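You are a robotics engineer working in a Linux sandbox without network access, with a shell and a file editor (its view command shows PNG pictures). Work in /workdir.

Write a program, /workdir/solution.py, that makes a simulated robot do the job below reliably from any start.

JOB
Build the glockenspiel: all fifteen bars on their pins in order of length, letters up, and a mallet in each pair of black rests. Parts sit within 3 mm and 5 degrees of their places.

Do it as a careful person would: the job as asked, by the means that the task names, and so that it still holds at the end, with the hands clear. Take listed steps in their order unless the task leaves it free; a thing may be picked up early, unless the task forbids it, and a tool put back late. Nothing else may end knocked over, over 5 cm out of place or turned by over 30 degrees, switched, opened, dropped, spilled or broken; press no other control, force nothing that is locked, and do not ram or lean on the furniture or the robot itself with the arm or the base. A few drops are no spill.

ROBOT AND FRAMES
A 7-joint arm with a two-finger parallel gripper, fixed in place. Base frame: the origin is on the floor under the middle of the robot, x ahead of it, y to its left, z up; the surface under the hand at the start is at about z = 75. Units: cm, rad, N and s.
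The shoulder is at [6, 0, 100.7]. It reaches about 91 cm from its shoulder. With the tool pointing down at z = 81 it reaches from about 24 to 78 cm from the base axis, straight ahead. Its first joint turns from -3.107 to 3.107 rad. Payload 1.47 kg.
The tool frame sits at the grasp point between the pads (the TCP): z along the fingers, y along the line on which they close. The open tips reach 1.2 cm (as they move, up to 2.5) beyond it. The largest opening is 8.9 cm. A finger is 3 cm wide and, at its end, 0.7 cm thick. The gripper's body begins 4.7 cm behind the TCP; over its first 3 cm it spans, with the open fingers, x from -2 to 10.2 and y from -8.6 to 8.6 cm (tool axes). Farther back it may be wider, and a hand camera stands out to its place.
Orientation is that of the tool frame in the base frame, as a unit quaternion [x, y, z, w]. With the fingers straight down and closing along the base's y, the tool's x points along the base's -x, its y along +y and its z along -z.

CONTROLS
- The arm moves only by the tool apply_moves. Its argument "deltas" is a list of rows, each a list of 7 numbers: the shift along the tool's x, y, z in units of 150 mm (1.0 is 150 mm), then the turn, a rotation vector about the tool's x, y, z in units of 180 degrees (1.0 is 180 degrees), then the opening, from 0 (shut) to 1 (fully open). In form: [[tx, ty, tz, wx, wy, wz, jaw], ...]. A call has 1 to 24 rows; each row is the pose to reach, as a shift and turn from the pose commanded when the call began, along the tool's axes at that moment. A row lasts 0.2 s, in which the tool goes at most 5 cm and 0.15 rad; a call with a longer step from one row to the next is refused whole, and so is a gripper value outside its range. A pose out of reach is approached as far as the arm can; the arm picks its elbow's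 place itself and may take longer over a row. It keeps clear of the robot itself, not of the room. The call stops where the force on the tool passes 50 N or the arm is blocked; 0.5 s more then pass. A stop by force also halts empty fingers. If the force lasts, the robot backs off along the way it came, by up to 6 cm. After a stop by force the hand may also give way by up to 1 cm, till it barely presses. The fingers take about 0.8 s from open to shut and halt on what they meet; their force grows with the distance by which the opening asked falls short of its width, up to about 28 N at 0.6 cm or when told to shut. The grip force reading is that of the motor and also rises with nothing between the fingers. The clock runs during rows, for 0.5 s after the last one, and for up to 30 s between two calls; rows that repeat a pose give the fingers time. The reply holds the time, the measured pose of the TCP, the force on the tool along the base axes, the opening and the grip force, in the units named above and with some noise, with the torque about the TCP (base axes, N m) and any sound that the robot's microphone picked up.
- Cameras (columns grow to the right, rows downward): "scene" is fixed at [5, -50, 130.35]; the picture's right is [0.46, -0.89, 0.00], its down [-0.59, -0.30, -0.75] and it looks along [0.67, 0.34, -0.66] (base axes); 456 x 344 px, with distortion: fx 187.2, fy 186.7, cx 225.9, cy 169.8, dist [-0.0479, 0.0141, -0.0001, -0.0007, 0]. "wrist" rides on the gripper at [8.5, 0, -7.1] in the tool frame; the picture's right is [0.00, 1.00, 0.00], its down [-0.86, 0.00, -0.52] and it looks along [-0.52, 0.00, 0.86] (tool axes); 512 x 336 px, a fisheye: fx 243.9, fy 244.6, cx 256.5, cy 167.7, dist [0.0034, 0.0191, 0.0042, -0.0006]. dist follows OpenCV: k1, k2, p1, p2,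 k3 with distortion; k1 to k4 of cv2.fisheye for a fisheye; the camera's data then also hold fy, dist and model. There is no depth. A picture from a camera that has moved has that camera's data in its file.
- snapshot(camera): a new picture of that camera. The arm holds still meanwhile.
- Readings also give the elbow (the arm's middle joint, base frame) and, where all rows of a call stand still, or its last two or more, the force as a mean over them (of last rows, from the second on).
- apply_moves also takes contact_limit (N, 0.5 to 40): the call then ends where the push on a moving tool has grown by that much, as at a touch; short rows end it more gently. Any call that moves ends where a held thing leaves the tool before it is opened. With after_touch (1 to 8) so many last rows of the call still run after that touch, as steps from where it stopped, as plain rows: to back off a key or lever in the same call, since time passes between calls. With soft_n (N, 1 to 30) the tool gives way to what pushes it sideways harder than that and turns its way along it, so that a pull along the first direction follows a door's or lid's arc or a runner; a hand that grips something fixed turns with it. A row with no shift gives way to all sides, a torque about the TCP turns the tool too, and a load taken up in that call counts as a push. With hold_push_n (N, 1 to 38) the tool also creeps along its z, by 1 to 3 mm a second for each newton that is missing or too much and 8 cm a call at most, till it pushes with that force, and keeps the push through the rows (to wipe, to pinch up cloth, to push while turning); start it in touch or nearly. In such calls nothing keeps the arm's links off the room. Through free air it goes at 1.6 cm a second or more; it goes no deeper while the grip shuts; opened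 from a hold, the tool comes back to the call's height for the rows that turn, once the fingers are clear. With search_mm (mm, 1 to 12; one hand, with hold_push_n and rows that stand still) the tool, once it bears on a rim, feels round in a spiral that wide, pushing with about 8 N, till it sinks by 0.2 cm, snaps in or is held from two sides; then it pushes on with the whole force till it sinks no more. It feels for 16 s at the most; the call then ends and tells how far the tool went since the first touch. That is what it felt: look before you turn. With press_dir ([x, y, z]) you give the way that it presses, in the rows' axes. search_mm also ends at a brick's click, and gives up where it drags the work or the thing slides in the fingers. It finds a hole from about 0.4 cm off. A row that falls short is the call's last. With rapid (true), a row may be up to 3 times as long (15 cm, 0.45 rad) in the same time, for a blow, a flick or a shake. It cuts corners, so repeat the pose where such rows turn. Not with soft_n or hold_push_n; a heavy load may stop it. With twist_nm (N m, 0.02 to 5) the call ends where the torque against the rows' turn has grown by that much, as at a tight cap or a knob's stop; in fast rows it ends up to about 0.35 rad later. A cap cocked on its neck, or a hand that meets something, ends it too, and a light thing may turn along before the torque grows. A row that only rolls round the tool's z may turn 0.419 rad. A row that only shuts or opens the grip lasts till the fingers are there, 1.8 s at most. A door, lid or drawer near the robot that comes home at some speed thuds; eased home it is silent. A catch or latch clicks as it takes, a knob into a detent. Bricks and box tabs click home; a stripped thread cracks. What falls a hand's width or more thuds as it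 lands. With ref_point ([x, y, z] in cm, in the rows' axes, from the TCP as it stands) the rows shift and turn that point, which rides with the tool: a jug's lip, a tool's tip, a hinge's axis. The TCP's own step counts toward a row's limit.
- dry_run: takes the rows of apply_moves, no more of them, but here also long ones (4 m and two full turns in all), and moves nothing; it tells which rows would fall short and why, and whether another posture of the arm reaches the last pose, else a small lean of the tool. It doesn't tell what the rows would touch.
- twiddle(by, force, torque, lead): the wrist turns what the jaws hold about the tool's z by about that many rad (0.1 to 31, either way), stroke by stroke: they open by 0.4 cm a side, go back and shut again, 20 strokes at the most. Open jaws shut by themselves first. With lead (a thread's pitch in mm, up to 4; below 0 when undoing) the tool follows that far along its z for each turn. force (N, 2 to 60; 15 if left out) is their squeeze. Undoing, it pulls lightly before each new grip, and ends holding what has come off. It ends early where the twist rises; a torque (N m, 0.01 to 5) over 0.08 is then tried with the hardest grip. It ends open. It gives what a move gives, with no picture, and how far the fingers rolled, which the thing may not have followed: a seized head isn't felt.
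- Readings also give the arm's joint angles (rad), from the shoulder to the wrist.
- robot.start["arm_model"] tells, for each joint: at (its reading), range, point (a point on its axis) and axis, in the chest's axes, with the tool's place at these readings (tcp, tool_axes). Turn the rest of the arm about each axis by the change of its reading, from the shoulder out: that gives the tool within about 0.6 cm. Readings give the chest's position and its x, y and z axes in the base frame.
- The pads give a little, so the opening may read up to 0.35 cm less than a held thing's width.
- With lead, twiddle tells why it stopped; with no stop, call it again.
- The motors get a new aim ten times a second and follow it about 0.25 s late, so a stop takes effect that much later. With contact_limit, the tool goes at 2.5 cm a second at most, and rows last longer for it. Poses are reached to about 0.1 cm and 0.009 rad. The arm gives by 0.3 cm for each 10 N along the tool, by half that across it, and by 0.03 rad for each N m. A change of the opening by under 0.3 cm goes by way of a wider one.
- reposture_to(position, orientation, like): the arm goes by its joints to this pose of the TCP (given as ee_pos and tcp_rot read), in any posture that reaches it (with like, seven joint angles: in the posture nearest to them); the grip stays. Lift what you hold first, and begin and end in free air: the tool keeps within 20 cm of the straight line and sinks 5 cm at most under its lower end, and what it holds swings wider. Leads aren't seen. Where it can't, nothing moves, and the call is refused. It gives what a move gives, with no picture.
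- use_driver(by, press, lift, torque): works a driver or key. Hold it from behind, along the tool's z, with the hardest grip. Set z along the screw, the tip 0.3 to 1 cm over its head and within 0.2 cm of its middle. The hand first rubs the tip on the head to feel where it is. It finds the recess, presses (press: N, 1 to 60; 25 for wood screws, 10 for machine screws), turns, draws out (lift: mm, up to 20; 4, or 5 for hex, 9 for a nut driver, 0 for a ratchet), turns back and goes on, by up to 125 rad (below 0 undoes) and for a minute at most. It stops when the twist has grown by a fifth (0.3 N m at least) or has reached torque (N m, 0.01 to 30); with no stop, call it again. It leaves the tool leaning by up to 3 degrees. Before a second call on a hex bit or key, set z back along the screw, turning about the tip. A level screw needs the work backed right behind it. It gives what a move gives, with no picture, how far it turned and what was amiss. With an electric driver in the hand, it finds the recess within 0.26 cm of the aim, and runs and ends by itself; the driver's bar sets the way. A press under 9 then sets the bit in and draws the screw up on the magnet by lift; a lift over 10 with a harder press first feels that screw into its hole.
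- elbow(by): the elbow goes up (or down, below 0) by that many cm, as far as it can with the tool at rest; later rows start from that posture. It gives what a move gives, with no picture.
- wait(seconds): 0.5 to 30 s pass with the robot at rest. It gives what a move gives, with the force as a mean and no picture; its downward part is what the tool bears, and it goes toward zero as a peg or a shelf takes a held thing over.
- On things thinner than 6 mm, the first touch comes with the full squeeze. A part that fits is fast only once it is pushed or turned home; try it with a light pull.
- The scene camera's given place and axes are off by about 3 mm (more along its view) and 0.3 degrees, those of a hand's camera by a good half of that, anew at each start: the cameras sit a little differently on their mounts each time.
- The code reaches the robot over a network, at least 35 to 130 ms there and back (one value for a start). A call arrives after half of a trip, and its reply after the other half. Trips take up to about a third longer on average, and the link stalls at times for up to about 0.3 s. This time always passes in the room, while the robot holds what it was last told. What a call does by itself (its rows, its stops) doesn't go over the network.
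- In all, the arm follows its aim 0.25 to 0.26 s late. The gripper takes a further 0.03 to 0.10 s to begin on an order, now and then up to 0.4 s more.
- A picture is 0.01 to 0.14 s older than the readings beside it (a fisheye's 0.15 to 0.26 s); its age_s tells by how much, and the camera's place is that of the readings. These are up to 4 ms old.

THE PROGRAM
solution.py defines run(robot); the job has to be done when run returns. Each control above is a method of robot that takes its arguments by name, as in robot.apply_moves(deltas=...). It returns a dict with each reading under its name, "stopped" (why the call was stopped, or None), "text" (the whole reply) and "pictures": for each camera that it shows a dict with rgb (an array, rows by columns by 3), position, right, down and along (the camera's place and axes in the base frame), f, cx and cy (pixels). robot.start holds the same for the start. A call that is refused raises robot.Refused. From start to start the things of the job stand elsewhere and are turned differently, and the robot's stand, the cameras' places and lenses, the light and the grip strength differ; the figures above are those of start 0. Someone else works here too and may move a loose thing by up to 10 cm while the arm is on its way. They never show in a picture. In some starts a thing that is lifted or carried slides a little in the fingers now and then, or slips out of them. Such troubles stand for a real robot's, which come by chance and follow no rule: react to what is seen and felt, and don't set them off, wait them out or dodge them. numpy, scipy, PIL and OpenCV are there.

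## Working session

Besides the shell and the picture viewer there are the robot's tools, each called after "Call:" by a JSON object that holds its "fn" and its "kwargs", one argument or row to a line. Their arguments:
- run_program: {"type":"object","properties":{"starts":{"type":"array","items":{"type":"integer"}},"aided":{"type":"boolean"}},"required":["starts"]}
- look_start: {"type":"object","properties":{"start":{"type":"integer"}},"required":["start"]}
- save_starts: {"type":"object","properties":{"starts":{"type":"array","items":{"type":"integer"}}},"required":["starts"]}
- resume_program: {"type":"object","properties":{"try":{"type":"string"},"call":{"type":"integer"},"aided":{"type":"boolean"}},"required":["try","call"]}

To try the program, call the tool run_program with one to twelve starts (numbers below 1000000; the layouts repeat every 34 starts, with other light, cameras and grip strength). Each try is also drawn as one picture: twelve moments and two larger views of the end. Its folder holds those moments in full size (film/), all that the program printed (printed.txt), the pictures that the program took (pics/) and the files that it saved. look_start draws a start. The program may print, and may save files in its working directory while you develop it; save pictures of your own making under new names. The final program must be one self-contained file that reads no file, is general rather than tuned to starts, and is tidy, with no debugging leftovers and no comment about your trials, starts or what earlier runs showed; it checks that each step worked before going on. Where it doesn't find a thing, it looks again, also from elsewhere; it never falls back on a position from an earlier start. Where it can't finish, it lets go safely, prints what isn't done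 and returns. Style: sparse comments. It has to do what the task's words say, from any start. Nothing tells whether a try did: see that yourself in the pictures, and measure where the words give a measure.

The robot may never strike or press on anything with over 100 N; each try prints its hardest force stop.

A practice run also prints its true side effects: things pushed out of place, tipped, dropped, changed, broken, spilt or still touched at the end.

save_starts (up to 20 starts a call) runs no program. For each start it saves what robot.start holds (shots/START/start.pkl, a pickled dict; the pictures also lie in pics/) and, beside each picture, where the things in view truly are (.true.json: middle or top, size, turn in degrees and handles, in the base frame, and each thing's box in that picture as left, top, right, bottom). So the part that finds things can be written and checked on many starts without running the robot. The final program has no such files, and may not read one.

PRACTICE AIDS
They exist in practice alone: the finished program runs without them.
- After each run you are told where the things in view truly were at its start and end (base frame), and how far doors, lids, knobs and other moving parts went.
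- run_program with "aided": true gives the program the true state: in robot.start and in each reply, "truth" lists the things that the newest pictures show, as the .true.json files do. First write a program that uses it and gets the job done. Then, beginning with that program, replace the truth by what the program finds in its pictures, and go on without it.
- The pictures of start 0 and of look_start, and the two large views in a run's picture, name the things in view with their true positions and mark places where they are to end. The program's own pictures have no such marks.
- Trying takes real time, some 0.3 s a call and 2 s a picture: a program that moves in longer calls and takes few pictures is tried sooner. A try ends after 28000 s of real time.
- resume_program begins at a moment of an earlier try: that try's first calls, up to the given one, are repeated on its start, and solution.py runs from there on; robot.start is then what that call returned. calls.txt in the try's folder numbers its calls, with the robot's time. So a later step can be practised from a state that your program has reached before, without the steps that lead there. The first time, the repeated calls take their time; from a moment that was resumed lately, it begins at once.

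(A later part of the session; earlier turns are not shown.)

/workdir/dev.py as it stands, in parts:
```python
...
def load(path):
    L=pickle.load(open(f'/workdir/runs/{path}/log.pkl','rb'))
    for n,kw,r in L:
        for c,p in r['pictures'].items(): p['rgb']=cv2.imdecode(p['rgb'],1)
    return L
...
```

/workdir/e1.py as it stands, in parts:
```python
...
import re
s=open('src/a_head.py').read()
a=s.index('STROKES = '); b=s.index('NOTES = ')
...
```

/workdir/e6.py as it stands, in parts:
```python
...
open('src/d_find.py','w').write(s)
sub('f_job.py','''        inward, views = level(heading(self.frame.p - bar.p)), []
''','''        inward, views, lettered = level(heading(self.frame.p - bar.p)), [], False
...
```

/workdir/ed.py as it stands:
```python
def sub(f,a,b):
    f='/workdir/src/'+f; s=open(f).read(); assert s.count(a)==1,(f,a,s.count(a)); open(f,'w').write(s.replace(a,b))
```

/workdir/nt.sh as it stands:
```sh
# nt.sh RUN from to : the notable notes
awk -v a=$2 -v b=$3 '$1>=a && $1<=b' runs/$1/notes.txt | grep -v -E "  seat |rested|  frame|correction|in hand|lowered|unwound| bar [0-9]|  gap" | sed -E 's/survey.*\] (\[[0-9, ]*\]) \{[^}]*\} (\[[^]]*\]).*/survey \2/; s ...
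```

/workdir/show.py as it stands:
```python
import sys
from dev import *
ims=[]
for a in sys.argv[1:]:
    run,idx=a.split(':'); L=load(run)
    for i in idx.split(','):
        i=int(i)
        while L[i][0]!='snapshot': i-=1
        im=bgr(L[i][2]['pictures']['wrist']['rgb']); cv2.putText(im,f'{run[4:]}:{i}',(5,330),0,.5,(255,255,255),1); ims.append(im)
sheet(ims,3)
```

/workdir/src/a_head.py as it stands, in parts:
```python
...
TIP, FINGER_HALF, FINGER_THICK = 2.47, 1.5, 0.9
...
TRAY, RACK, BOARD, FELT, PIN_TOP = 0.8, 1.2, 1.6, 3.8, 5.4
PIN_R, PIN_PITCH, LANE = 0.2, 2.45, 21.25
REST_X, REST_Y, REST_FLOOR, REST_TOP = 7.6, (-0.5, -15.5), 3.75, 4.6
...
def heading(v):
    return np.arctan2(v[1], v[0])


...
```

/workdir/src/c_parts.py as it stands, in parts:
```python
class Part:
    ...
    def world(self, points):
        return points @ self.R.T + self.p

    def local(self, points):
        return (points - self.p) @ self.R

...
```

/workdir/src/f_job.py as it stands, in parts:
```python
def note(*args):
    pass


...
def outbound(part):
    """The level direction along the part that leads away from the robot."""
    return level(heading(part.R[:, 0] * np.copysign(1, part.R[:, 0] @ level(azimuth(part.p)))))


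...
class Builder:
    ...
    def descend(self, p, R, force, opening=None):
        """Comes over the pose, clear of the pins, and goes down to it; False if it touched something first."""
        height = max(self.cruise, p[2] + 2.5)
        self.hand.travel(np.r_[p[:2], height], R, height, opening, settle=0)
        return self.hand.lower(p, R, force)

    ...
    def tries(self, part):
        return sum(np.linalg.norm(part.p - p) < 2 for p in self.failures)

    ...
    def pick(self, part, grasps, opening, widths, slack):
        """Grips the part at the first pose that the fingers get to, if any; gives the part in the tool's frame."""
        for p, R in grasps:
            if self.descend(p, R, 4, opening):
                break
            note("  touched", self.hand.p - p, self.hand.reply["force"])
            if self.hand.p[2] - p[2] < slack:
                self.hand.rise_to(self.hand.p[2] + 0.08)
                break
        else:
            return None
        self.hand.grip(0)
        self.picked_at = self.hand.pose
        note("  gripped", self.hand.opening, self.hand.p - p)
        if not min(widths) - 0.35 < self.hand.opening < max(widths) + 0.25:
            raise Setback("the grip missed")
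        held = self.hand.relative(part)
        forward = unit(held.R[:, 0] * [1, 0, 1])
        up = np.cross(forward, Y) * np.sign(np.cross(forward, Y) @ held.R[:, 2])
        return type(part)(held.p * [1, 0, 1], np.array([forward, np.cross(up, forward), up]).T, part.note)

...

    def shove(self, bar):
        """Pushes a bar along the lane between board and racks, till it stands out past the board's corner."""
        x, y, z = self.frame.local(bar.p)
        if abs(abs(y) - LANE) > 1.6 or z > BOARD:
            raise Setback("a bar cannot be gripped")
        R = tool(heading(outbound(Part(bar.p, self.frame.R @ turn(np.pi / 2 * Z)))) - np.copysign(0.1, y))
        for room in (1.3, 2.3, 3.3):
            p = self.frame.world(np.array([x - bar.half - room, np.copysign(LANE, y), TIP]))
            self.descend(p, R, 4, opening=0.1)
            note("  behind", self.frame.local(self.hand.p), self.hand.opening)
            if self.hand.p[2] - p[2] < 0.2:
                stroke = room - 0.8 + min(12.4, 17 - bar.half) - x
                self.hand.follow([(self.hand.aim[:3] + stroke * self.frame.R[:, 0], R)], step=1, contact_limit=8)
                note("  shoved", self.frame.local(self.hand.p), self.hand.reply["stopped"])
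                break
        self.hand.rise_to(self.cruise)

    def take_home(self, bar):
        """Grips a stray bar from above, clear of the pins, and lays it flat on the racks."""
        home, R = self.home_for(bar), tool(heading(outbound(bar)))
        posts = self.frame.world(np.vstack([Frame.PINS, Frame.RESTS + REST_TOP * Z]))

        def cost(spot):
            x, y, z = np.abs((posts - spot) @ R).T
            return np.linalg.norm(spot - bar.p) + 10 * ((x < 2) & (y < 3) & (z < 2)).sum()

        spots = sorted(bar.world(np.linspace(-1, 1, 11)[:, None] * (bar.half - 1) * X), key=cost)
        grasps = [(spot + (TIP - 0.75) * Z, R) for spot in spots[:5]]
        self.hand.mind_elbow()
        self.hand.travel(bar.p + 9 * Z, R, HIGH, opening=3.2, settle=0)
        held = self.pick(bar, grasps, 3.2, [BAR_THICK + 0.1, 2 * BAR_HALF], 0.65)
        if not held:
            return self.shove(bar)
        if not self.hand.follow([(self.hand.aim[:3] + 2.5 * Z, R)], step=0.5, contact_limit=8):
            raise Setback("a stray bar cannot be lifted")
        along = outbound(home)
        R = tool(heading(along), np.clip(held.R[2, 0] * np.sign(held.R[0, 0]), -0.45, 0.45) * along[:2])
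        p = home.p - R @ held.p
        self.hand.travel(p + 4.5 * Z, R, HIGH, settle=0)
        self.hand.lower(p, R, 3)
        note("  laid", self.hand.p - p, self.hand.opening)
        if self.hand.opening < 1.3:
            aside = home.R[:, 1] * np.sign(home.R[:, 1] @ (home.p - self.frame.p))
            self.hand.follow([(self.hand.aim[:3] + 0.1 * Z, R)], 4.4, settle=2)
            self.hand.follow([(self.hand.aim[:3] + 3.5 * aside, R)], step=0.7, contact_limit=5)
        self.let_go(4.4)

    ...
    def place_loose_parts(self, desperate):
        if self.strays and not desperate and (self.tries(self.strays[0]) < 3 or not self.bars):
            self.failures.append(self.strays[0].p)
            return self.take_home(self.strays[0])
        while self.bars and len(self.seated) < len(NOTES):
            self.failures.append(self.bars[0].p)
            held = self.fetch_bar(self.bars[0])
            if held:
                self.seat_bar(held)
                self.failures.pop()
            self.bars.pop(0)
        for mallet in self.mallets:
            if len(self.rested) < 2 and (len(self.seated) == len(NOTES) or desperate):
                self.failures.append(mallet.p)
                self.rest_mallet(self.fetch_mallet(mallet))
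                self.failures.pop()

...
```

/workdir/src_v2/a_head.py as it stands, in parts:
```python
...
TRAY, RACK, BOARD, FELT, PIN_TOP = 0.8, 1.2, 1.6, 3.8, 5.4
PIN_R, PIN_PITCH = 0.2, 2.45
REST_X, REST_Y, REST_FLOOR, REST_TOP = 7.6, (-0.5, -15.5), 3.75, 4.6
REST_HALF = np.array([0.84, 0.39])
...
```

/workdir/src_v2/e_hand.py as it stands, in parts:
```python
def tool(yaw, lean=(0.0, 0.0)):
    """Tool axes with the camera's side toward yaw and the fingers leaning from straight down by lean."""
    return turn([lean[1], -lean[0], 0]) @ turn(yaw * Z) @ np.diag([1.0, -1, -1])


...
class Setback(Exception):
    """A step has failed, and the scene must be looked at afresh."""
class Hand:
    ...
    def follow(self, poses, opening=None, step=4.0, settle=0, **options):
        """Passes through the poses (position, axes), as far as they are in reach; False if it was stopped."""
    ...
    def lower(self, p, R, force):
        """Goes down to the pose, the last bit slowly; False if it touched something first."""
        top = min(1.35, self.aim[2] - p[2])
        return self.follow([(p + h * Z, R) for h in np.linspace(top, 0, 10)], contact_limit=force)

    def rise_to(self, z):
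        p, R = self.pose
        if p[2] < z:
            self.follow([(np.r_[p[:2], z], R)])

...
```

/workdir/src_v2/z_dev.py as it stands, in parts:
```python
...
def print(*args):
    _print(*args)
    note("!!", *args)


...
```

```bash
cd /workdir; awk '$1>=560 && $1<=800' runs/021_start0/notes.txt | grep -v -E "  seat|rested|inspect|read|unwound| bar [0-9]" | sed -E 's/array//g; s/ +/ /g' | awk '$1<640 || $1>725' | cut -c1-190 | head -70; python show.py 021_start0:449,565,579,744,757,786
```

```text
 561 survey [46.06 17.99 75.84] [0.95 1. ] [0, 3, 14] {} [11.05 4. 7.07 9.93 1.08 6.05 13.06 7.95 5.11 2.07 9.13 11.92] [(([59.38, 28.07, 77.49]), ([13.38, 9.99, 1.65])), (([63.07, 7.94, 77.
 566 gripped 2.02 [ 0.11 -0.01 0.26]
 567 !! Setback: stopped in row 12: the held thing left the tool; the commanded pose is now the measured one
 585 strays [(([ 2.15, -5.23, 5.51]), 9.4, ([0., 0., 1.]))]
 585 survey [46.07 17.99 75.84] [0.92 1. ] [0, 3, 14] {} [ 4.04 7.06 10. 6.08 1.04 8. 12.99 2.11 5.08 12.02 9.04] [(([59.4 , 28.06, 77.49]), ([13.39, 10. , 1.65])), (([63.09, 7.94, 77.44]), 
 590 gripped 2.00 [-0.01 0.01 0.04]
 592 in hand 0.99 [0. 0. 1.76] [-0.05 0.04 1.78] [0.95 1. 1. 1. ] 0.00 0.00
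 592 frame [-0. -0.06 0. ] [0.95 0.93]
 592 correction [ 0.03 -0.02 0.02] [ 0. -0.01 0. ] [ 0.02 0.01 -0.05]
 593 lowered [-0.01 -0.02 0.77] None [0.4, -0.3, -0.3]
 601 gripped 2.01 [ 0.02 -0.01 0.01]
 603 in hand 1.00 [-0.03 -0. 1.73] [-0.1 0.03 1.77] [1. 1. 1. 1.] 0.00 0.00
 603 frame [-0.01 0.02 0. ] [0.97 1. ]
 603 correction [0.04 0.06 0.04] [ 0. -0.01 -0. ] [ 0.03 -0.05 -0.07]
 604 lowered [0.03 0.01 0.36] None [-0.5, -0.3, -0.8]
 612 gripped 1.97 [ 0.01 -0.04 0.04]
 614 in hand 1.00 [-0.01 -0. 1.76] [-0.07 0.05 1.78] [1. 1. 1. 1.] 0.00 0.00
 614 frame [ 0.04 -0.02 0. ] [0.93 0.94]
 614 correction [0.08 0.03 0.02] [-0. -0.01 -0. ] [-0.01 -0.08 -0.02]
 615 lowered [-0.05 -0.09 1.35] stopped in row 6: the force on the tool changed by as much as was asked; the commanded pose now lies on the row's line, as far along as the tool got [-0.9, 0.
 617 in hand 1.00 [-0.07 0.05 1.78] [-0.08 0.04 1.73] [1. 1. 1. 1.] 0.00 0.00
 617 frame [-0.02 0.03 0. ] [0.94 0.97]
 617 correction [ 0. 0.02 -0.05] [-0. -0. -0.] [ 0.03 -0.04 -0.02]
 618 lowered [ 0.02 -0.03 1.48] stopped in row 6: the force on the tool changed by as much as was asked; the commanded pose now lies on the row's line, as far along as the tool got [0.0, -0.
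 620 in hand 1.00 [-0.08 0.04 1.73] [-0.06 0.03 1.74] [1. 1. 1. 1.] 0.00 0.00
 620 frame [-0. -0. 0.] [0.94 0.94]
 620 correction [-0.02 -0.01 0.01] [0. 0. 0.] [ 0.01 -0.01 0.1 ]
 621 lowered [ 0.12 -0.07 1.54] stopped in row 6: the force on the tool changed by as much as was asked; the commanded pose now lies on the row's line, as far along as the tool got [0.5, 0.5
 623 in hand 1.00 [-0.06 0.03 1.74] [-0.08 0.05 1.76] [1. 1. 1. 1.] 0.00 0.00
 623 frame [-0.01 -0.02 0. ] [0.95 0.97]
 623 correction [0.01 0. 0.01] [-0. 0. 0.] [ 0.04 -0.02 -0.03]
 624 lowered [-0.03 0.06 1.31] stopped in row 6: the force on the tool changed by as much as was asked; the commanded pose now lies on the row's line, as far along as the tool got [-0.1, -0.
 626 in hand 1.00 [-0.08 0.05 1.76] [-0.09 0.04 1.76] [1. 1. 1. 1.] 0.00 0.00
 626 frame [0.01 0.01 0. ] [0.95 0.94]
 626 correction [ 0.01 -0.01 0. ] [-0. -0. -0.] [-0.02 0.01 0.05]
 627 lowered [ 0.05 -0.02 1.52] stopped in row 6: the force on the tool changed by as much as was asked; the commanded pose now lies on the row's line, as far along as the tool got [0.6, -0.
 629 in hand 1.00 [-0.09 0.04 1.76] [-0.09 0.03 1.75] [1. 1. 1. 1.] 0.00 0.00
 629 frame [-0. 0.01 0. ] [0.95 0.94]
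 629 correction [ 0. -0.01 -0. ] [ 0. -0. 0.] [ 0. -0.01 0.01]
 630 lowered [ 0.07 -0.06 0.99] stopped in row 9: the force on the tool changed by as much as was asked; the commanded pose now lies on the row's line, as far along as the tool got [0.0, -1.
 726 in hand 0.90 [0.11 0. 1.95] [0.05 0.05 1.98] [0.94 1. 1. 0.83] 0.00 0.00
 726 frame [ 0. -0.02 0. ] [0.91 0.87]
 726 correction [0.05 0.03 0.04] [ 0. -0. 0.] [-0.06 0.01 -0. ]
 727 lowered [-0.02 0.08 1.31] stopped in row 10: the force on the tool changed by as much as was asked; the commanded pose now lies on the row's line, as far along as the tool got [-0.5, 0.
 729 in hand 0.86 [0.05 0.05 1.98] [0.03 0.04 1.97] [0.94 1. 1. 0.75] 0.00 0.00
 729 frame [-0.02 0.02 0. ] [0.95 0.93]
 729 correction [ 0. 0.01 -0.01] [-0. -0. -0.] [-0.07 0.05 -0.09]
 730 lowered [-0.02 0.06 1.31] stopped in row 10: the force on the tool changed by as much as was asked; the commanded pose now lies on the row's line, as far along as the tool got [-0.3, -0
 732 in hand 0.88 [0.03 0.04 1.97] [0.03 0.03 1.95] [1. 1. 1. 0.75] 0.00 0.00
 732 frame [-0. 0.01 0. ] [0.94 1. ]
 732 correction [ 0.01 -0. -0.02] [-0. 0. -0.] [-0.06 -0.03 -0.04]
 733 lowered [-0.05 -0.07 1.32] stopped in row 9: the force on the tool changed by as much as was asked; the commanded pose now lies on the row's line, as far along as the tool got [-0.2, -0
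 735 in hand 0.86 [0.03 0.03 1.95] [0.04 0.03 1.97] [0.94 1. 1. 0.75] 0.00 0.00
 735 frame [0.02 0.01 0. ] [0.95 0.93]
 735 correction [-0. -0. 0.02] [-0. 0. -0.] [-0. -0.02 0.01]
 736 lowered [-0.02 0.13 1.33] stopped in row 10: the force on the tool changed by as much as was asked; the commanded pose now lies on the row's line, as far along as the tool got [-0.6, 0.
 738 in hand 0.86 [0.04 0.03 1.97] [0.03 0.06 1.96] [0.94 1. 1. 0.75] 0.00 0.00
 738 frame [-0.02 -0.04 0. ] [0.95 0.93]
 738 correction [-0.01 -0. -0.01] [-0. -0. 0.] [-0.05 0.06 0. ]
 739 lowered [0.02 0.05 1.59] stopped in row 9: the force on the tool changed by as much as was asked; the commanded pose now lies on the row's line, as far along as the tool got [-0.3, 1.0,
 741 in hand 0.86 [0.03 0.06 1.96] [0.04 0.05 1.96] [0.94 1. 1. 0.75] 0.00 0.00
 741 frame [0.01 0.03 0. ] [0.93 0.93]
 741 correction [0.01 0.01 0. ] [-0. 0. -0.] [-0.01 0.02 -0.04]
 742 lowered [-0.01 0.04 1.24] stopped in row 10: the force on the tool changed by as much as was asked; the commanded pose now lies on the row's line, as far along as the tool got [0.7, -0.
 745 !! Setback: a bar is not down on its pins
 763 strays [(([-0.11, -4.84, 5.03]), 10.200000000000001, ([-0.08, 0. , 1. ])), (([-0.08, -4.83, 4.99]), 10.030325615152613, ([ 0.13, -0.12, 0.98]))]
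 763 survey [46.08 17.97 75.84] [0.92 0.98] [0, 1, 2, 3, 4, 5, 6, 7, 8, 10, 12, 13, 14] {} [] [(([59.39, 28.03, 77.53]), ([13.37, 9.98, 1.69])), (([63.06, 7.94, 77.48]), ([ 16.92, -10.12, 1.
 766 touched [-0.08 -0.06 0.19] [0.1, -0.7, -0.4]
 768 gripped 2.05 [-0.36 -0.07 0.15]
 771 laid [-2.66 -2.69 0.15] 2.05
```

View /workdir/v/o.png

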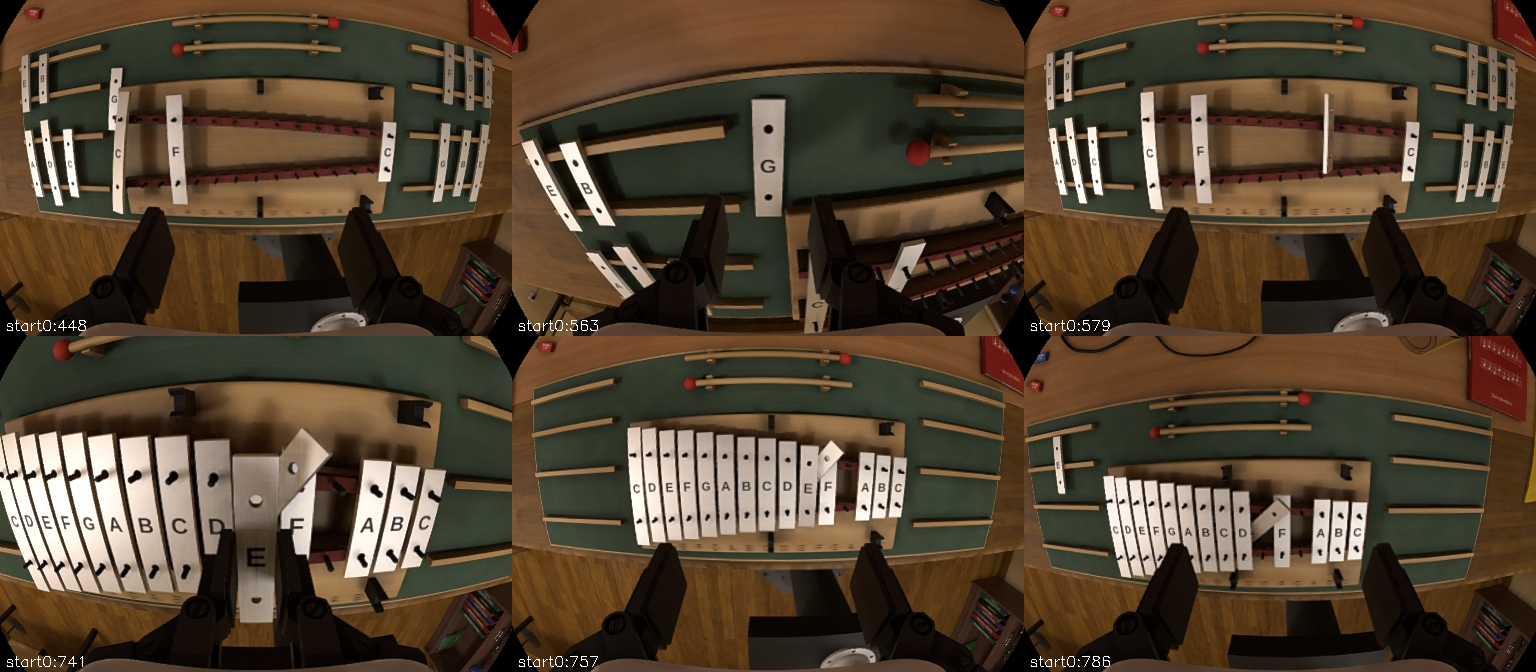

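```bash
cd /workdir; awk '$1>=790' runs/021_start0/notes.txt | grep -v -E "  seat|rested|inspect|read|unwound| bar [0-9]" | sed -E 's/array//g; s/ +/ /g' | cut -c1-120 | grep -v touched| head -24;  python - <<'E'
import pickle,numpy as np
log=pickle.load(open('runs/021_start0/log.pkl','rb'))
for i in list(range(766,771))+list(range(828,840))+list(range(855,862)):
    r=log[i][2]
    if log[i][0]!='snapshot': print(i,r['ee_pos'],r['force'],r['opening'],(r['stopped'] or '')[:40],log[i][1].get('contact_limit'))
print(log[769][2]['text'])
E
```

```text
 790 strays [(([ 1.84, -5.46, 4.85]), 8.0, ([ 0.52, -0. , 0.86]))]
 790 survey [46.14 17.99 75.84] [0.92 0.98] [0, 1, 2, 3, 4, 5, 6, 7, 8, 10, 12, 13, 14] {} [9.1] [(([59.4 , 28.07, 77.51
 803 !! Setback: a bar cannot be gripped
 821 strays [(([ 1.72, -5.42, 4.6 ]), 8.0, ([ 0.51, -0. , 0.86]))]
 821 survey [46.14 17.98 75.84] [0.92 0.96] [0, 1, 2, 3, 4, 5, 6, 7, 8, 10, 12, 13, 14] {} [9.09] [(([59.4 , 28.07, 77.5
 830 gripped 2.36 [0.13 0.14 0.54]
 830 !! Setback: the grip missed
 854 strays [(([ 0.37, -13.06, 7.22]), 8.0, ([0., 0., 1.])), (([ -0.01, -17.13, 5.2 ]), 7.957983870600798, ([ 0. , -0.01
 854 survey [47.38 14.77 75.84] [0.85 0.99] [0, 1, 2, 3, 4, 5] {} [9.13] [(([63.07, 7.94, 77.48]), ([15.64, -6.93, 1.64]
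 858 gripped 0.02 [ 0. 0.06 -0.02]
 858 !! Setback: the grip missed
 874 strays [(([-0.86, -7.52, 5.36]), 8.200000000000001, ([-0.03, 0. , 1. ])), (([ 0.01, -17.15, 5.21]), 7.9552232926795
 874 survey [47.39 14.78 75.84] [0.85 1. ] [0, 1, 2, 3, 4, 5] {} [9.21] [(([63.08, 7.94, 77.48]), ([15.65, -6.92, 1.64])
 878 gripped 2.00 [ 0.01 0.1 -0.02]
 881 laid [-1.96 -2.01 1.04] 2.00
 900 strays [(([ -0.12, -11.93, 5.07]), 8.200000000000001, ([0., 0., 1.])), (([ -0.04, -17.15, 5.16]), 7.967896444520688
 900 survey [47.42 14.79 75.84] [0.83 0.98] [0, 1, 2, 3, 4] {} [8.95] [(([63.13, 7.95, 77.48]), ([15.67, -6.93, 1.63])),
 913 !! Setback: a bar cannot be gripped
 931 strays [(([ -0.04, -17.15, 5.16]), 8.022872216956218, ([-0., 0., 1.])), (([ -0.04, -14.66, 5.15]), 8.21927010666173
 931 survey [47.4 14.79 75.84] [0.83 0.99] [0, 1, 2, 3, 4, 5] {} [9.01] [(([63.1 , 7.93, 77.51]), ([15.66, -6.94, 1.66])
 936 gripped 0.00 [ 0. -0.02 0.66]
 936 !! Setback: the grip missed
 954 strays [(([ -0.04, -14.75, 5.13]), 8.213323632782044, ([-0. , -0.01, 1. ])), (([0.07, 0.05, 4.79]), 11.264550536707
 954 survey [47.41 14.76 75.84] [0.83 0.99] [0, 1, 2, 3, 4, 5] {} [9.04] [(([63.07, 7.92, 77.5 ]), ([15.63, -6.93, 1.65]
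766 [45.92, 13.07, 82.79] [0.1, -0.7, -0.4] 3.21 stopped in row 10: the force on the tool 4
767 [45.96, 13.09, 82.87] [-2.3, -0.7, 0.3] 3.21  None
768 [45.64, 13.06, 82.75] [-8.7, -1.3, 1.1] 2.05  None
769 [46.02, 13.15, 85.4] [0.3, 0.9, -1.0] 2.05  8
770 [55.44, 49.26, 84.04] [-1.3, 0.2, -0.3] 2.05  None
828 [47.93, 12.62, 82.59] [-0.8, 0.7, -0.1] 3.11 stopped in row 9: the force on the tool  4
829 [47.93, 12.6, 82.67] [0.4, 0.6, 0.0] 3.11  None
830 [48.05, 12.72, 82.71] [3.3, 2.3, -1.3] 2.36  None
831 [47.74, 12.6, 85.0] [-1.5, 3.1, -10.5] 2.36  None
832 [47.83, 12.51, 92.69] [-0.1, -0.8, -9.6] 2.36  None
833 [46.27, 12.06, 102.84] [0.6, -0.3, -0.1] 2.04  None
834 [46.26, 12.03, 102.69] [0.7, 0.0, 1.2] 2.04  None
835 [47.91, 12.63, 92.92] [-0.1, -0.4, -0.4] 2.04  None
836 [47.91, 12.61, 88.52] [-0.8, -0.4, -0.2] 2.04 stopped in row 2: the force on the tool  3
837 [47.92, 12.61, 88.59] [-0.5, 0.2, 0.7] 2.91  None
838 [47.78, 12.56, 93.08] [0.0, -0.1, 0.4] 2.91  None
839 [46.24, 12.15, 102.85] [-0.1, 0.4, -0.1] 2.91  None
855 [47.8, 1.68, 92.05] [0.2, 0.7, -0.3] 3.12  None
856 [47.8, 1.67, 87.26] [-1.4, -0.4, -1.2] 3.12  None
857 [47.84, 1.77, 84.76] [0.6, 0.9, 0.4] 3.12  4
858 [47.83, 1.77, 84.76] [1.9, 0.2, 0.5] 0.02  None
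859 [47.83, 1.77, 84.76] [-0.8, -0.4, -0.2] 1.0  None
860 [47.76, 1.77, 93.01] [1.1, 0.3, 0.1] 1.0  None
861 [46.58, -23.25, 99.44] [0.0, -0.8, 0.6] 8.64  None
t: 1246.7
ee_pos: [46.02, 13.15, 85.4]
tcp_rot: [1.0, 0.009, 0.0, 0.001]
force: [0.3, 0.9, -1.0]
torque: [0.01, -0.01, 0.03]
opening: 2.05
finger_force: 28.1
joint angles: [0.147, 0.012, 0.171, 2.382, -0.005, 0.749, 0.304]
elbow: [11.25, 1.71, 129.84]
joints allow a turn about the tool's z of: [2.618, -3.316]
chest position: [0.01, -0.01, 100.68]
chest axes: [[1.0, 0.0, 0.0], [0.0, 1.0, 0.0], [0.0, 0.0, 1.0]]
```

```bash
cd /workdir; python - <<'E'
from ed import sub
f='f_job.py'
s=open('src/'+f).read()
a=s.index("    def shove(self, bar):"); b=s.index("    def take_home(self, bar):")
s=s[:a]+'''    def shove(self, bar):
        """Pushes a bar along the lane between board and racks, till it stands out past the board's corner."""
        x, y, z = self.frame.local(bar.p)
        if abs(abs(y) - LANE) > 1.6 or z > BOARD:
            raise Setback("a bar cannot be gripped")
        ahead = self.frame.R[:, 0]
        R = tool(heading(outbound(self.frame)) - np.copysign(0.1, y), -0.15 * ahead[:2])
        corner = TIP * R[:, 2] + np.copysign(FINGER_HALF, R[:, 0] @ ahead) * R[:, 0]
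        for room in (0.5, 1.5, 2.5):
            p = self.frame.world(np.array([x - bar.half - room, np.copysign(LANE, y), 0])) - corner
            self.descend(p, R, 4, opening=0.1)
            note("  behind", self.frame.local(self.hand.p + corner), self.hand.opening)
            if self.hand.p[2] - p[2] < 0.25:
                stroke = room + min(12.4, 17 - bar.half) - x
                self.hand.follow([(self.hand.aim[:3] + stroke * ahead, R)], step=1, contact_limit=8)
                note("  shoved", self.frame.local(self.hand.p + corner), self.hand.reply["stopped"])
                break
        self.hand.rise_to(self.cruise)

'''+s[b:]
open('src/'+f,'w').write(s)
sub('a_head.py',"2.45, 21.25","2.45, 21.1")
sub(f,"""        for p, R in grasps:
            if self.descend(p, R, 4, opening):""","""        for p, R in grasps:
            x, y, z = self.frame.local(p)
            if x < 11 and abs(abs(y) - LANE) < 0.8 and z < TIP + 0.1 and isinstance(part, Bar):
                continue
            if self.descend(p, R, 4, opening):""")
sub(f,"""        self.picked_at = self.hand.pose
        note("  gripped", self.hand.opening, self.hand.p - p)
        if not min(widths) - 0.35 < self.hand.opening < max(widths) + 0.25:
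            raise Setback("the grip missed")
""","""        note("  gripped", self.hand.opening, self.hand.p - p)
        if not min(widths) - 0.35 < self.hand.opening < max(widths) + 0.25:
            raise Setback("the grip missed")
        self.picked_at = self.hand.pose
""")
sub(f,"""        if not self.hand.follow([(self.hand.aim[:3] + 2.5 * Z, R)], step=0.5, contact_limit=8):
            raise Setback("a stray bar cannot be lifted")
""","""        lifted = self.hand.follow([(self.hand.aim[:3] + 2 * Z, R)], step=0.5, settle=3, contact_limit=8)
        note("  lifted", lifted, self.hand.reply["force"])
        if not lifted or self.hand.reply["force"][2] < -3:
            self.hand.lower(*self.picked_at, 8)
            self.picked_at = None
            raise Setback("a stray bar is stuck")
""")
sub(f,"if self.strays and not desperate and (self.tries(self.strays[0]) < 3 or not self.bars):","if self.strays and (self.tries(self.strays[0]) < 3 or not (self.bars or desperate)):")
E
python mk.py x5.py; cat x3.py
```

```text
1414 lines
_align = Builder.align
_state = {"n": 0, "rng": None, "dropped": set()}


def _dropping_align(self, held, target, freedom):
    if _state["rng"] is None:
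        _state["rng"] = np.random.default_rng(int(abs(self.hand.mount[0]) * 1e6))
        _state["which"] = set(_state["rng"].choice(15, 4, replace=False)) | {"m"}
    key = "m" if isinstance(held, Mallet) else held.note
    if key in _state["which"] and key not in _state["dropped"]:
        _state["dropped"].add(key)
        f = _state["rng"].uniform(0.15, 1.0)
        p, R = tool_for(held, target())
        a, b = self.hand.aim.copy(), coordinates(p, R)
        q = a + f * (b - a)
        q[2] = self.height_for(self.hand.p)
        self.hand.travel(q[:3], tool(q[3], q[4:]), q[2], settle=0)
        note("!! DROP", key, f, self.frame.local(q[:3]))
        self.hand.grip(4)
        self.picked_at = None
        raise Setback("dropped on purpose")
    return _align(self, held, target, freedom)


Builder.align = _dropping_align
```

Call:
{"fn": "run_program", "kwargs": {
  "starts": [0,1]
}}

```text
start 0: the program ran to its end; ended at 1099 s after 739 calls; force stops 0; side effects: none; picture: runs/022_start0/film.png
truly, at the start (base frame, cm): glockenspiel frame middle [45.8, 18.0, 78.5], turned -90.0 degrees; chime bar middle [44.1, -7.0, 77.2], turned -93.0 degrees; chime bar middle [44.1, 53.2, 77.2], turned -88.0 degrees; chime bar middle [44.1, -22.3, 77.2], turned -90.0 degrees; chime bar middle [44.1, 43.0, 77.2], turned -92.0 degrees; chime bar middle [44.1, -12.1, 77.2], turned -87.0 degrees; chime bar middle [44.1, 58.3, 77.2], turned -89.0 degrees; chime bar middle [44.1, -17.2, 77.2], turned -91.0 degrees; chime bar middle [44.1, 48.1, 77.2], turned -93.0 degrees; chime bar middle [58.6, -17.2, 77.2], turned -88.0 degrees; chime bar middle [58.6, 58.3, 77.2], turned -90.0 degrees; chime bar middle [58.6, -12.1, 77.2], turned -92.0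 degrees; chime bar middle [58.6, 43.0, 77.2], turned -87.0 degrees; chime bar middle [58.6, -22.3, 77.2], turned -89.0 degrees; chime bar middle [58.6, 53.2, 77.2], turned -91.0 degrees; chime bar middle [58.6, -7.0, 77.2], turned -93.0 degrees
truly, at the end (base frame, cm): glockenspiel frame middle [45.8, 18.0, 78.5], turned -90.0 degrees; chime bar middle [46.3, 35.1, 79.8], turned -90.0 degrees; chime bar middle [44.1, 53.2, 77.2], turned -88.0 degrees; chime bar middle [44.1, -22.3, 77.2], turned -90.0 degrees; chime bar middle [46.4, 27.9, 79.8], turned -90.0 degrees; chime bar middle [46.4, 25.4, 79.8], turned -90.0 degrees; chime bar middle [44.1, 58.3, 77.2], turned -89.0 degrees; chime bar middle [44.1, -17.2, 77.2], turned -91.0 degrees; chime bar middle [46.4, 18.1, 79.8], turned -90.0 degrees; chime bar middle [58.6, -17.2, 77.2], turned -88.0 degrees; chime bar middle [58.6, 58.3, 77.2], turned -90.0 degrees; chime bar middle [58.6, -12.1, 77.2], turned -92.0 degrees; chime bar middle [46.4, 8.2, 79.8], turned -90.0 degrees; chime bar middle [58.6, -22.3, 77.2], turned -89.0 degrees; chime bar middle [46.4, 0.9, 79.8], turned -90.0 degrees; mallet middle [59.3, 18.0, 77.4], turned 90.0 degrees
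Setback: dropped on purpose
Setback: dropped on purpose
Setback: look again
Setback: dropped on purpose
Setback: look again
Setback: a bar is not down on its pins
Setback: dropped on purpose
Setback: look again
Setback: look again
Setback: look again
Setback: look again
Setback: dropped on purpose
Setback: look again
Setback: stopped in row 3: the held thing left the tool; the commanded pose is now the measured one
Setback: dropped on purpose
Setback: look again
Setback: look again
Setback: stopped in row 8: the held thing left the tool; the commanded pose is now the measured one
Setback: look again

start 1: the program ran to its end; ended at 1261 s after 836 calls; force stops 0; side effects: none; picture: runs/022_start1/film.png
truly, at the start (base frame, cm): glockenspiel frame middle [41.8, 29.8, 78.5], turned -45.0 degrees; chime bar middle [58.2, 10.9, 77.2], turned -48.0 degrees; chime bar middle [15.7, 53.5, 77.2], turned -43.0 degrees; chime bar middle [69.0, 0.0, 77.2], turned -45.0 degrees; chime bar middle [22.9, 46.3, 77.2], turned -47.0 degrees; chime bar middle [61.8, 7.2, 77.2], turned -42.0 degrees; chime bar middle [12.1, 57.1, 77.2], turned -44.0 degrees; chime bar middle [65.4, 3.6, 77.2], turned -46.0 degrees; chime bar middle [19.3, 49.9, 77.2], turned -48.0 degrees; chime bar middle [75.7, 13.9, 77.2], turned -43.0 degrees; chime bar middle [22.4, 67.3, 77.2], turned -45.0 degrees; chime bar middle [72.1, 17.5, 77.2], turned -47.0 degrees; chime bar middle [33.2, 56.5, 77.2], turned -42.0 degrees; chime bar middle [79.3, 10.3, 77.2], turned -44.0 degrees; chime bar middle [26.0, 63.7, 77.2], turned -46.0 degrees; chime bar middle [68.5, 21.1, 77.2], turned -48.0 degrees
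truly, at the end (base frame, cm): glockenspiel frame middle [41.8, 29.8, 78.5], turned -45.0 degrees; chime bar middle [30.1, 42.3, 79.8], turned -45.0 degrees; chime bar middle [31.8, 40.6, 79.8], turned -45.0 degrees; chime bar middle [33.6, 38.8, 79.8], turned -45.0 degrees; chime bar middle [28.4, 46.8, 76.0], turned -41.0 degrees; chime bar middle [37.0, 35.4, 79.8], turned -45.0 degrees; chime bar middle [38.7, 33.7, 79.8], turned -45.0 degrees; chime bar middle [40.4, 31.9, 79.8], turned -45.0 degrees; chime bar middle [42.2, 30.1, 79.8], turned -45.0 degrees; chime bar middle [43.9, 28.5, 79.8], turned -45.0 degrees; chime bar middle [45.6, 26.7, 79.8], turned -45.0 degrees; chime bar middle [47.4, 24.9, 79.8], turned -44.0 degrees; chime bar middle [49.1, 23.3, 79.8], turned -45.0 degrees; chime bar middle [50.8, 21.5, 79.8], turned -45.0 degrees; chime bar middle [52.5, 19.7, 79.8], turned -44.0 degrees; chime bar middle [54.3, 18.1, 79.8], turned -45.0 degrees
Setback: dropped on purpose
Setback: look again
Setback: look again
Setback: look again
Setback: look again
Setback: look again
Setback: look again
Setback: look again
Setback: look again
Setback: look again
Setback: look again
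Setback: look again
Setback: look again
Setback: look again
Setback: look again
Setback: look again
Setback: look again
Not in place: the 13.8 cm bar F
```

```bash
cd /workdir; for s in 0 1; do ./nt.sh 022_start$s 0 2000 75 | grep -E "DROP|behind|shoved|!!|laid|lifted" | grep -v "look again\|on purpose" | head -44; echo; done; grep -E "^ *[0-9]+   inspect" runs/022_start1/notes.txt | head -4; python show.py 022_start1:58,90,300
```

```text
 37 !! DROP 0.00 -2 -22.40 [ -2. -22.43 4.38]
 61 lifted True [-0.4, 1.0, -0.8]
 63 laid [-0.02 0.02 1.49] 0.54
 102 !! DROP 3.00 1 21.60 [ 0.99 21.58 4.32]
 124 behind [-6.45 21.05 0.03] 0.17
 125 shoved [ 3.21 21.09 0.07] None
 164 !! DROP 11.00 -1 20.90 [-1. 20.93 4.42]
 186 behind [-6.09 21.11 0.02] 0.19
 187 shoved [ 3.94 21.12 0.1 ] stopped in row 11: the force on the tool cha
 223 !! Setback: a bar is not down on its pins
 246 lifted True [0.0, 0.7, 0.0]
 248 laid [ 0.01 -0.03 0.03] 2.00
 282 !! DROP 14.00 -2 -21.00 [ -1.97 -21.07 5.49]
 306 behind [ -6.46 -21.11 0.05] 0.17
 307 shoved [ -3.4 -21.07 0.01] stopped in row 4: the force on the tool cha
 330 behind [ -3.5 -21.07 0.02] 0.24
 331 shoved [ -2.91 -21.08 0.04] stopped in row 2: the force on the tool ch
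 354 behind [ -2.87 -21.12 0.01] 0.18
 355 shoved [ 3.34 -21.04 0.04] stopped in row 8: the force on the tool cha
 378 behind [ 3.27 -21.08 0.17] 0.31
 379 shoved [ 8.4 -21.11 0.22] None
 420 !! DROP 4.00 -2.30 -20.80 [ -2.27 -20.82 5.48]
 443 behind [ -9.52 -21.07 0.01] 0.19
 444 shoved [ -3.57 -21.09 -0.03] stopped in row 7: the force on the tool c
 466 behind [ -3.4 -21.09 0.02] 0.16
 467 shoved [ 3.96 -21.05 0.06] None
 493 !! Setback: stopped in row 3: the held thing left the tool; the comman
 516 lifted True [0.0, -0.6, -0.6]
 518 laid [ 0.02 -0.01 1.4 ] 0.54
 557 !! DROP 7.00 -2 20.20 [-2.01 20.18 6. ]
 586 behind [-8.06 21.06 0.04] 0.32
 587 shoved [ 5.82 21.01 0.01] None
 617 lifted True [-0.4, 0.3, 0.0]
 619 laid [ 0.01 -0.01 0.1 ] 2.01
 650 !! Setback: stopped in row 8: the held thing left the tool; the comman
 672 lifted True [0.3, -0.2, 0.3]
 674 laid [ 0.01 -0.06 0.02] 2.00
 705 laid over [0.44 0.04 1.37] 1.99

 37 !! DROP 3.00 1 21.60 [ 0.88 21.72 4.32]
 61 behind [-6.39 21.17 0.05] 0.22
 62 shoved [-6.26 21.07 0.05] stopped in row 2: the force on the tool chang
 87 behind [-6.54 21.15 0.05] 0.29
 88 shoved [-6.32 21.1 0.06] stopped in row 2: the force on the tool change
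 110 behind [-6.48 21.06 0.02] 0.17
 111 shoved [-4.98 21.01 0.04] stopped in row 3: the force on the tool chan
 133 behind [-5.44 21.16 0.27] 0.30
 135 behind [-6.44 21.1 0.14] 0.30
 136 shoved [-6.21 21.15 0.13] stopped in row 2: the force on the tool chan
 159 behind [-5.45 20.96 0.05] 0.31
 160 shoved [-5.02 20.96 0.05] stopped in row 2: the force on the tool chan
 356 behind [-5.54 21.13 0.25] 0.14
 357 shoved [-5.01 21.23 0.24] stopped in row 2: the force on the tool chan
 379 behind [-5.39 21.09 0.25] 0.10
 380 shoved [-5. 21.15 0.25] stopped in row 2: the force on the tool change
 403 behind [-5.41 21.11 0.25] 0.13
 404 shoved [-4.95 21.2 0.26] stopped in row 2: the force on the tool chang
 426 behind [-5.37 21. 0.05] 0.20
 427 shoved [-4.99 21.06 0.02] stopped in row 2: the force on the tool chan
 449 behind [-5.54 21.17 0.24] 0.21
 450 shoved [-4.98 21.21 0.25] stopped in row 2: the force on the tool chan
 473 behind [-5.42 21.06 0.25] 0.21
 474 shoved [-4.99 21.08 0.24] stopped in row 2: the force on the tool chan
 496 behind [-5.34 21.11 0.27] 0.18
 498 behind [-6.53 21.06 0.05] 0.18
 499 shoved [-5. 20.96 0.05] stopped in row 3: the force on the tool change
 521 behind [-5.42 21.19 0.26] 0.29
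 523 behind [-6.38 21.09 0.05] 0.29
 524 shoved [-6.29 21.16 0.09] stopped in row 2: the force on the tool chan
 547 behind [-5.29 21.14 0.27] 0.14
 549 behind [-6.44 21.07 0.12] 0.14
 550 shoved [-6.21 21.14 0.14] stopped in row 2: the force on the tool chan
 617 behind [-5.43 21.14 0.26] 0.24
 619 behind [-6.37 21.1 0.1 ] 0.24
 620 shoved [-6.23 21.17 0.11] stopped in row 2: the force on the tool chan
 642 behind [-5.32 21.22 0.28] 0.27
 644 behind [-6.42 21.16 0.04] 0.27
 645 shoved [-6.37 21.19 0.05] stopped in row 2: the force on the tool chan
 668 behind [-5.4 21.04 0.25] 0.26
 669 shoved [-5.33 21.06 0.27] stopped in row 1: the force on the tool chan
 691 behind [-5.44 21.16 0.26] 0.24
 693 behind [-6.29 21.03 0.05] 0.24
 694 shoved [-5.02 20.97 0.04] stopped in row 3: the force on the tool chan

  32   inspect [22.87 46.26 77.51] [ 0.02 -0.07  0.01] 3.10 [1. 1. 1. 1.]
  57   inspect [27.51 46.17 76.31] [ 0.03 -0.03  0.06] 3.09 [1. 1. 1. 1.]
  83   inspect [27.52 46.16 76.3 ] [-0.04 -0.05 -0.09] 3.09 [1. 1. 1. 1.]
 131   inspect [28.24 46.87 76.31] [ 0.01 -0.05 -0.01] 3.12 [1. 1. 1. 1.]
```

View /workdir/v/o.png

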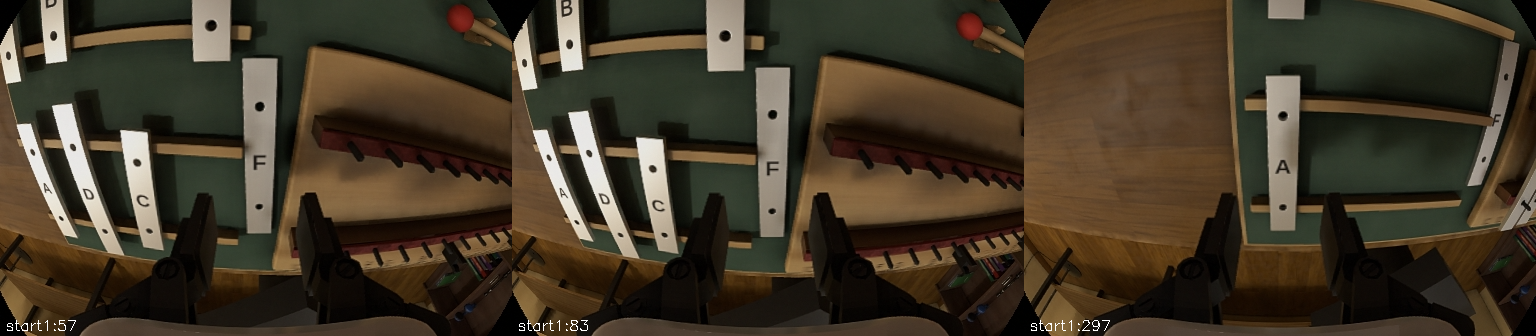

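```bash
cd /workdir; python - <<'E'
from ed import sub
f='f_job.py'
s=open('src/'+f).read()
a=s.index("    def shove(self, bar):"); b=s.index("    def take_home(self, bar):")
s=s[:a]+'''    def slide(self, start, end):
        """Slides the shut fingers' front corner over the mat, in the frame's x and y; False if it did not get down."""
        ahead = self.frame.R[:, 0]
        R = tool(heading(outbound(self.frame)), -0.15 * ahead[:2])
        corner = TIP * R[:, 2] + np.copysign(FINGER_HALF, R[:, 0] @ ahead) * R[:, 0]
        start, end = (self.frame.world(np.r_[place, 0]) - corner for place in (start, end))
        self.descend(start, R, 4, opening=0.1)
        down = self.hand.p[2] - start[2] < 0.25
        note("  behind", self.frame.local(self.hand.p + corner), self.hand.opening)
        if down:
            self.hand.follow([(self.hand.aim[:3] + end - start, R)], step=1, contact_limit=6)
            note("  shoved", self.frame.local(self.hand.p + corner), self.hand.reply["stopped"])
        self.hand.rise_to(self.cruise)
        return down

    def shove(self, bar):
        """Squares a bar that lies in the lane beside the board, and pushes it along till it clears the corner."""
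        x, y, z = self.frame.local(bar.p)
        if abs(abs(y) - LANE) > 1.6 or z > BOARD:
            raise Setback("a bar cannot be gripped")
        lane, side = np.copysign(LANE, y), np.sign(y)
        beside = min((np.clip(x, *gap) for gap in RACK_GAPS), key=lambda place: abs(place - x)) + FINGER_HALF
        self.slide((beside, lane + 3 * side), (beside, lane + 1.3 * side))
        for room in (0.5, 1.5, 2.5):
            if self.slide((x - bar.half - room, lane), (min(12.4, 17 - bar.half) - bar.half, lane)):
                break

'''+s[b:]
open('src/'+f,'w').write(s)
sub('a_head.py',"PIN_R, PIN_PITCH, LANE = 0.2, 2.45, 21.1","PIN_R, PIN_PITCH = 0.2, 2.45\nLANE, RACK_GAPS = 21.1, ((-4.0, -0.6), (4.4, 6.8))")
E
python mk.py x5.py
```

```text
1423 lines
```

Call:
{"fn": "run_program", "kwargs": {
  "starts": [1,2]
}}

```text
start 1: the program ran to its end; ended at 1527 s after 998 calls; force stops 0; side effects: none; picture: runs/023_start1/film.png
truly, at the start (base frame, cm): glockenspiel frame middle [41.8, 29.8, 78.5], turned -45.0 degrees; chime bar middle [58.2, 10.9, 77.2], turned -48.0 degrees; chime bar middle [15.7, 53.5, 77.2], turned -43.0 degrees; chime bar middle [69.0, 0.0, 77.2], turned -45.0 degrees; chime bar middle [22.9, 46.3, 77.2], turned -47.0 degrees; chime bar middle [61.8, 7.2, 77.2], turned -42.0 degrees; chime bar middle [12.1, 57.1, 77.2], turned -44.0 degrees; chime bar middle [65.4, 3.6, 77.2], turned -46.0 degrees; chime bar middle [19.3, 49.9, 77.2], turned -48.0 degrees; chime bar middle [75.7, 13.9, 77.2], turned -43.0 degrees; chime bar middle [22.4, 67.3, 77.2], turned -45.0 degrees; chime bar middle [72.1, 17.5, 77.2], turned -47.0 degrees; chime bar middle [33.2, 56.5, 77.2], turned -42.0 degrees; chime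 bar middle [79.3, 10.3, 77.2], turned -44.0 degrees; chime bar middle [26.0, 63.7, 77.2], turned -46.0 degrees; chime bar middle [68.5, 21.1, 77.2], turned -48.0 degrees
truly, at the end (base frame, cm): glockenspiel frame middle [41.8, 29.8, 78.5], turned -45.0 degrees; chime bar middle [30.1, 42.2, 79.8], turned -45.0 degrees; chime bar middle [31.8, 40.5, 79.8], turned -45.0 degrees; chime bar middle [33.5, 38.9, 79.8], turned -45.0 degrees; chime bar middle [35.3, 37.1, 79.8], turned -45.0 degrees; chime bar middle [36.9, 35.4, 79.8], turned -45.0 degrees; chime bar middle [38.6, 33.6, 79.8], turned -45.0 degrees; chime bar middle [40.4, 31.8, 79.8], turned -45.0 degrees; chime bar middle [42.1, 30.2, 79.8], turned -45.0 degrees; chime bar middle [43.8, 28.4, 79.8], turned -45.0 degrees; chime bar middle [45.6, 26.7, 79.8], turned -45.0 degrees; chime bar middle [47.4, 25.0, 79.8], turned -45.0 degrees; chime bar middle [49.1, 23.2, 79.8], turned -45.0 degrees; chime bar middle [50.7, 21.5, 79.8], turned -45.0 degrees; chime bar middle [52.5, 19.7, 79.8], turned -45.0 degrees; chime bar middle [54.2, 18.1, 79.8], turned -45.0 degrees
Setback: dropped on purpose
Setback: dropped on purpose
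Setback: look again
Setback: look again
Setback: look again
Setback: look again
Setback: dropped on purpose
Setback: look again
Setback: look again
Setback: look again
Setback: look again
Setback: look again
Setback: look again
Setback: look again
Setback: dropped on purpose
Setback: look again
Setback: look again
Setback: look again
Setback: a bar is not down on its pins
The glockenspiel is built.

start 2: the program ran to its end; ended at 1242 s after 794 calls; force stops 0; side effects: none; picture: runs/023_start2/film.png
truly, at the start (base frame, cm): glockenspiel frame middle [35.8, 33.0, 78.5], turned -90.0 degrees; chime bar middle [34.1, 8.0, 77.2], turned -93.0 degrees; chime bar middle [34.1, 68.2, 77.2], turned -88.0 degrees; chime bar middle [34.1, -7.3, 77.2], turned -90.0 degrees; chime bar middle [34.1, 58.0, 77.2], turned -92.0 degrees; chime bar middle [34.1, 2.9, 77.2], turned -87.0 degrees; chime bar middle [34.1, 73.3, 77.2], turned -89.0 degrees; chime bar middle [34.1, -2.2, 77.2], turned -91.0 degrees; chime bar middle [34.1, 63.1, 77.2], turned -93.0 degrees; chime bar middle [48.6, -2.2, 77.2], turned -88.0 degrees; chime bar middle [48.6, 73.3, 77.2], turned -90.0 degrees; chime bar middle [48.6, 2.9, 77.2], turned -92.0 degrees; chime bar middle [48.6, 58.0, 77.2], turned -87.0 degrees; chime bar middle [48.6, -7.3, 77.2], turned -89.0 degrees; chime bar middle [48.6, 68.2, 77.2], turned -91.0 degrees; chime bar middle [48.6, 8.0, 77.2], turned -93.0 degrees
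truly, at the end (base frame, cm): glockenspiel frame middle [35.8, 33.0, 78.5], turned -90.0 degrees; chime bar middle [36.4, 50.1, 79.8], turned -90.0 degrees; chime bar middle [36.4, 47.7, 79.8], turned -90.0 degrees; chime bar middle [36.3, 45.2, 79.8], turned -90.0 degrees; chime bar middle [36.4, 42.8, 79.8], turned -90.0 degrees; chime bar middle [36.4, 40.3, 79.8], turned -90.0 degrees; chime bar middle [36.3, 37.9, 79.8], turned -90.0 degrees; chime bar middle [36.4, 35.4, 79.8], turned -90.0 degrees; chime bar middle [36.3, 32.9, 79.8], turned -90.0 degrees; chime bar middle [36.4, 30.6, 79.8], turned -90.0 degrees; chime bar middle [36.3, 28.1, 79.8], turned -90.0 degrees; chime bar middle [36.3, 25.6, 79.8], turned -90.0 degrees; chime bar middle [36.4, 23.1, 79.8], turned -90.0 degrees; chime bar middle [36.4, 20.7, 79.8], turned -90.0 degrees; chime bar middle [36.3, 18.3, 79.8], turned -90.0 degrees; chime bar middle [36.3, 15.9, 79.8], turned -90.0 degrees
Setback: dropped on purpose
Setback: look again
Setback: look again
Setback: dropped on purpose
Setback: a bar is not where it was
Setback: a bar is not where it was
Setback: dropped on purpose
Setback: look again
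Setback: look again
Setback: a bar cannot be gripped
Setback: look again
Setback: look again
Setback: look again
Setback: look again
Setback: look again
Setback: look again
The glockenspiel is built.
```

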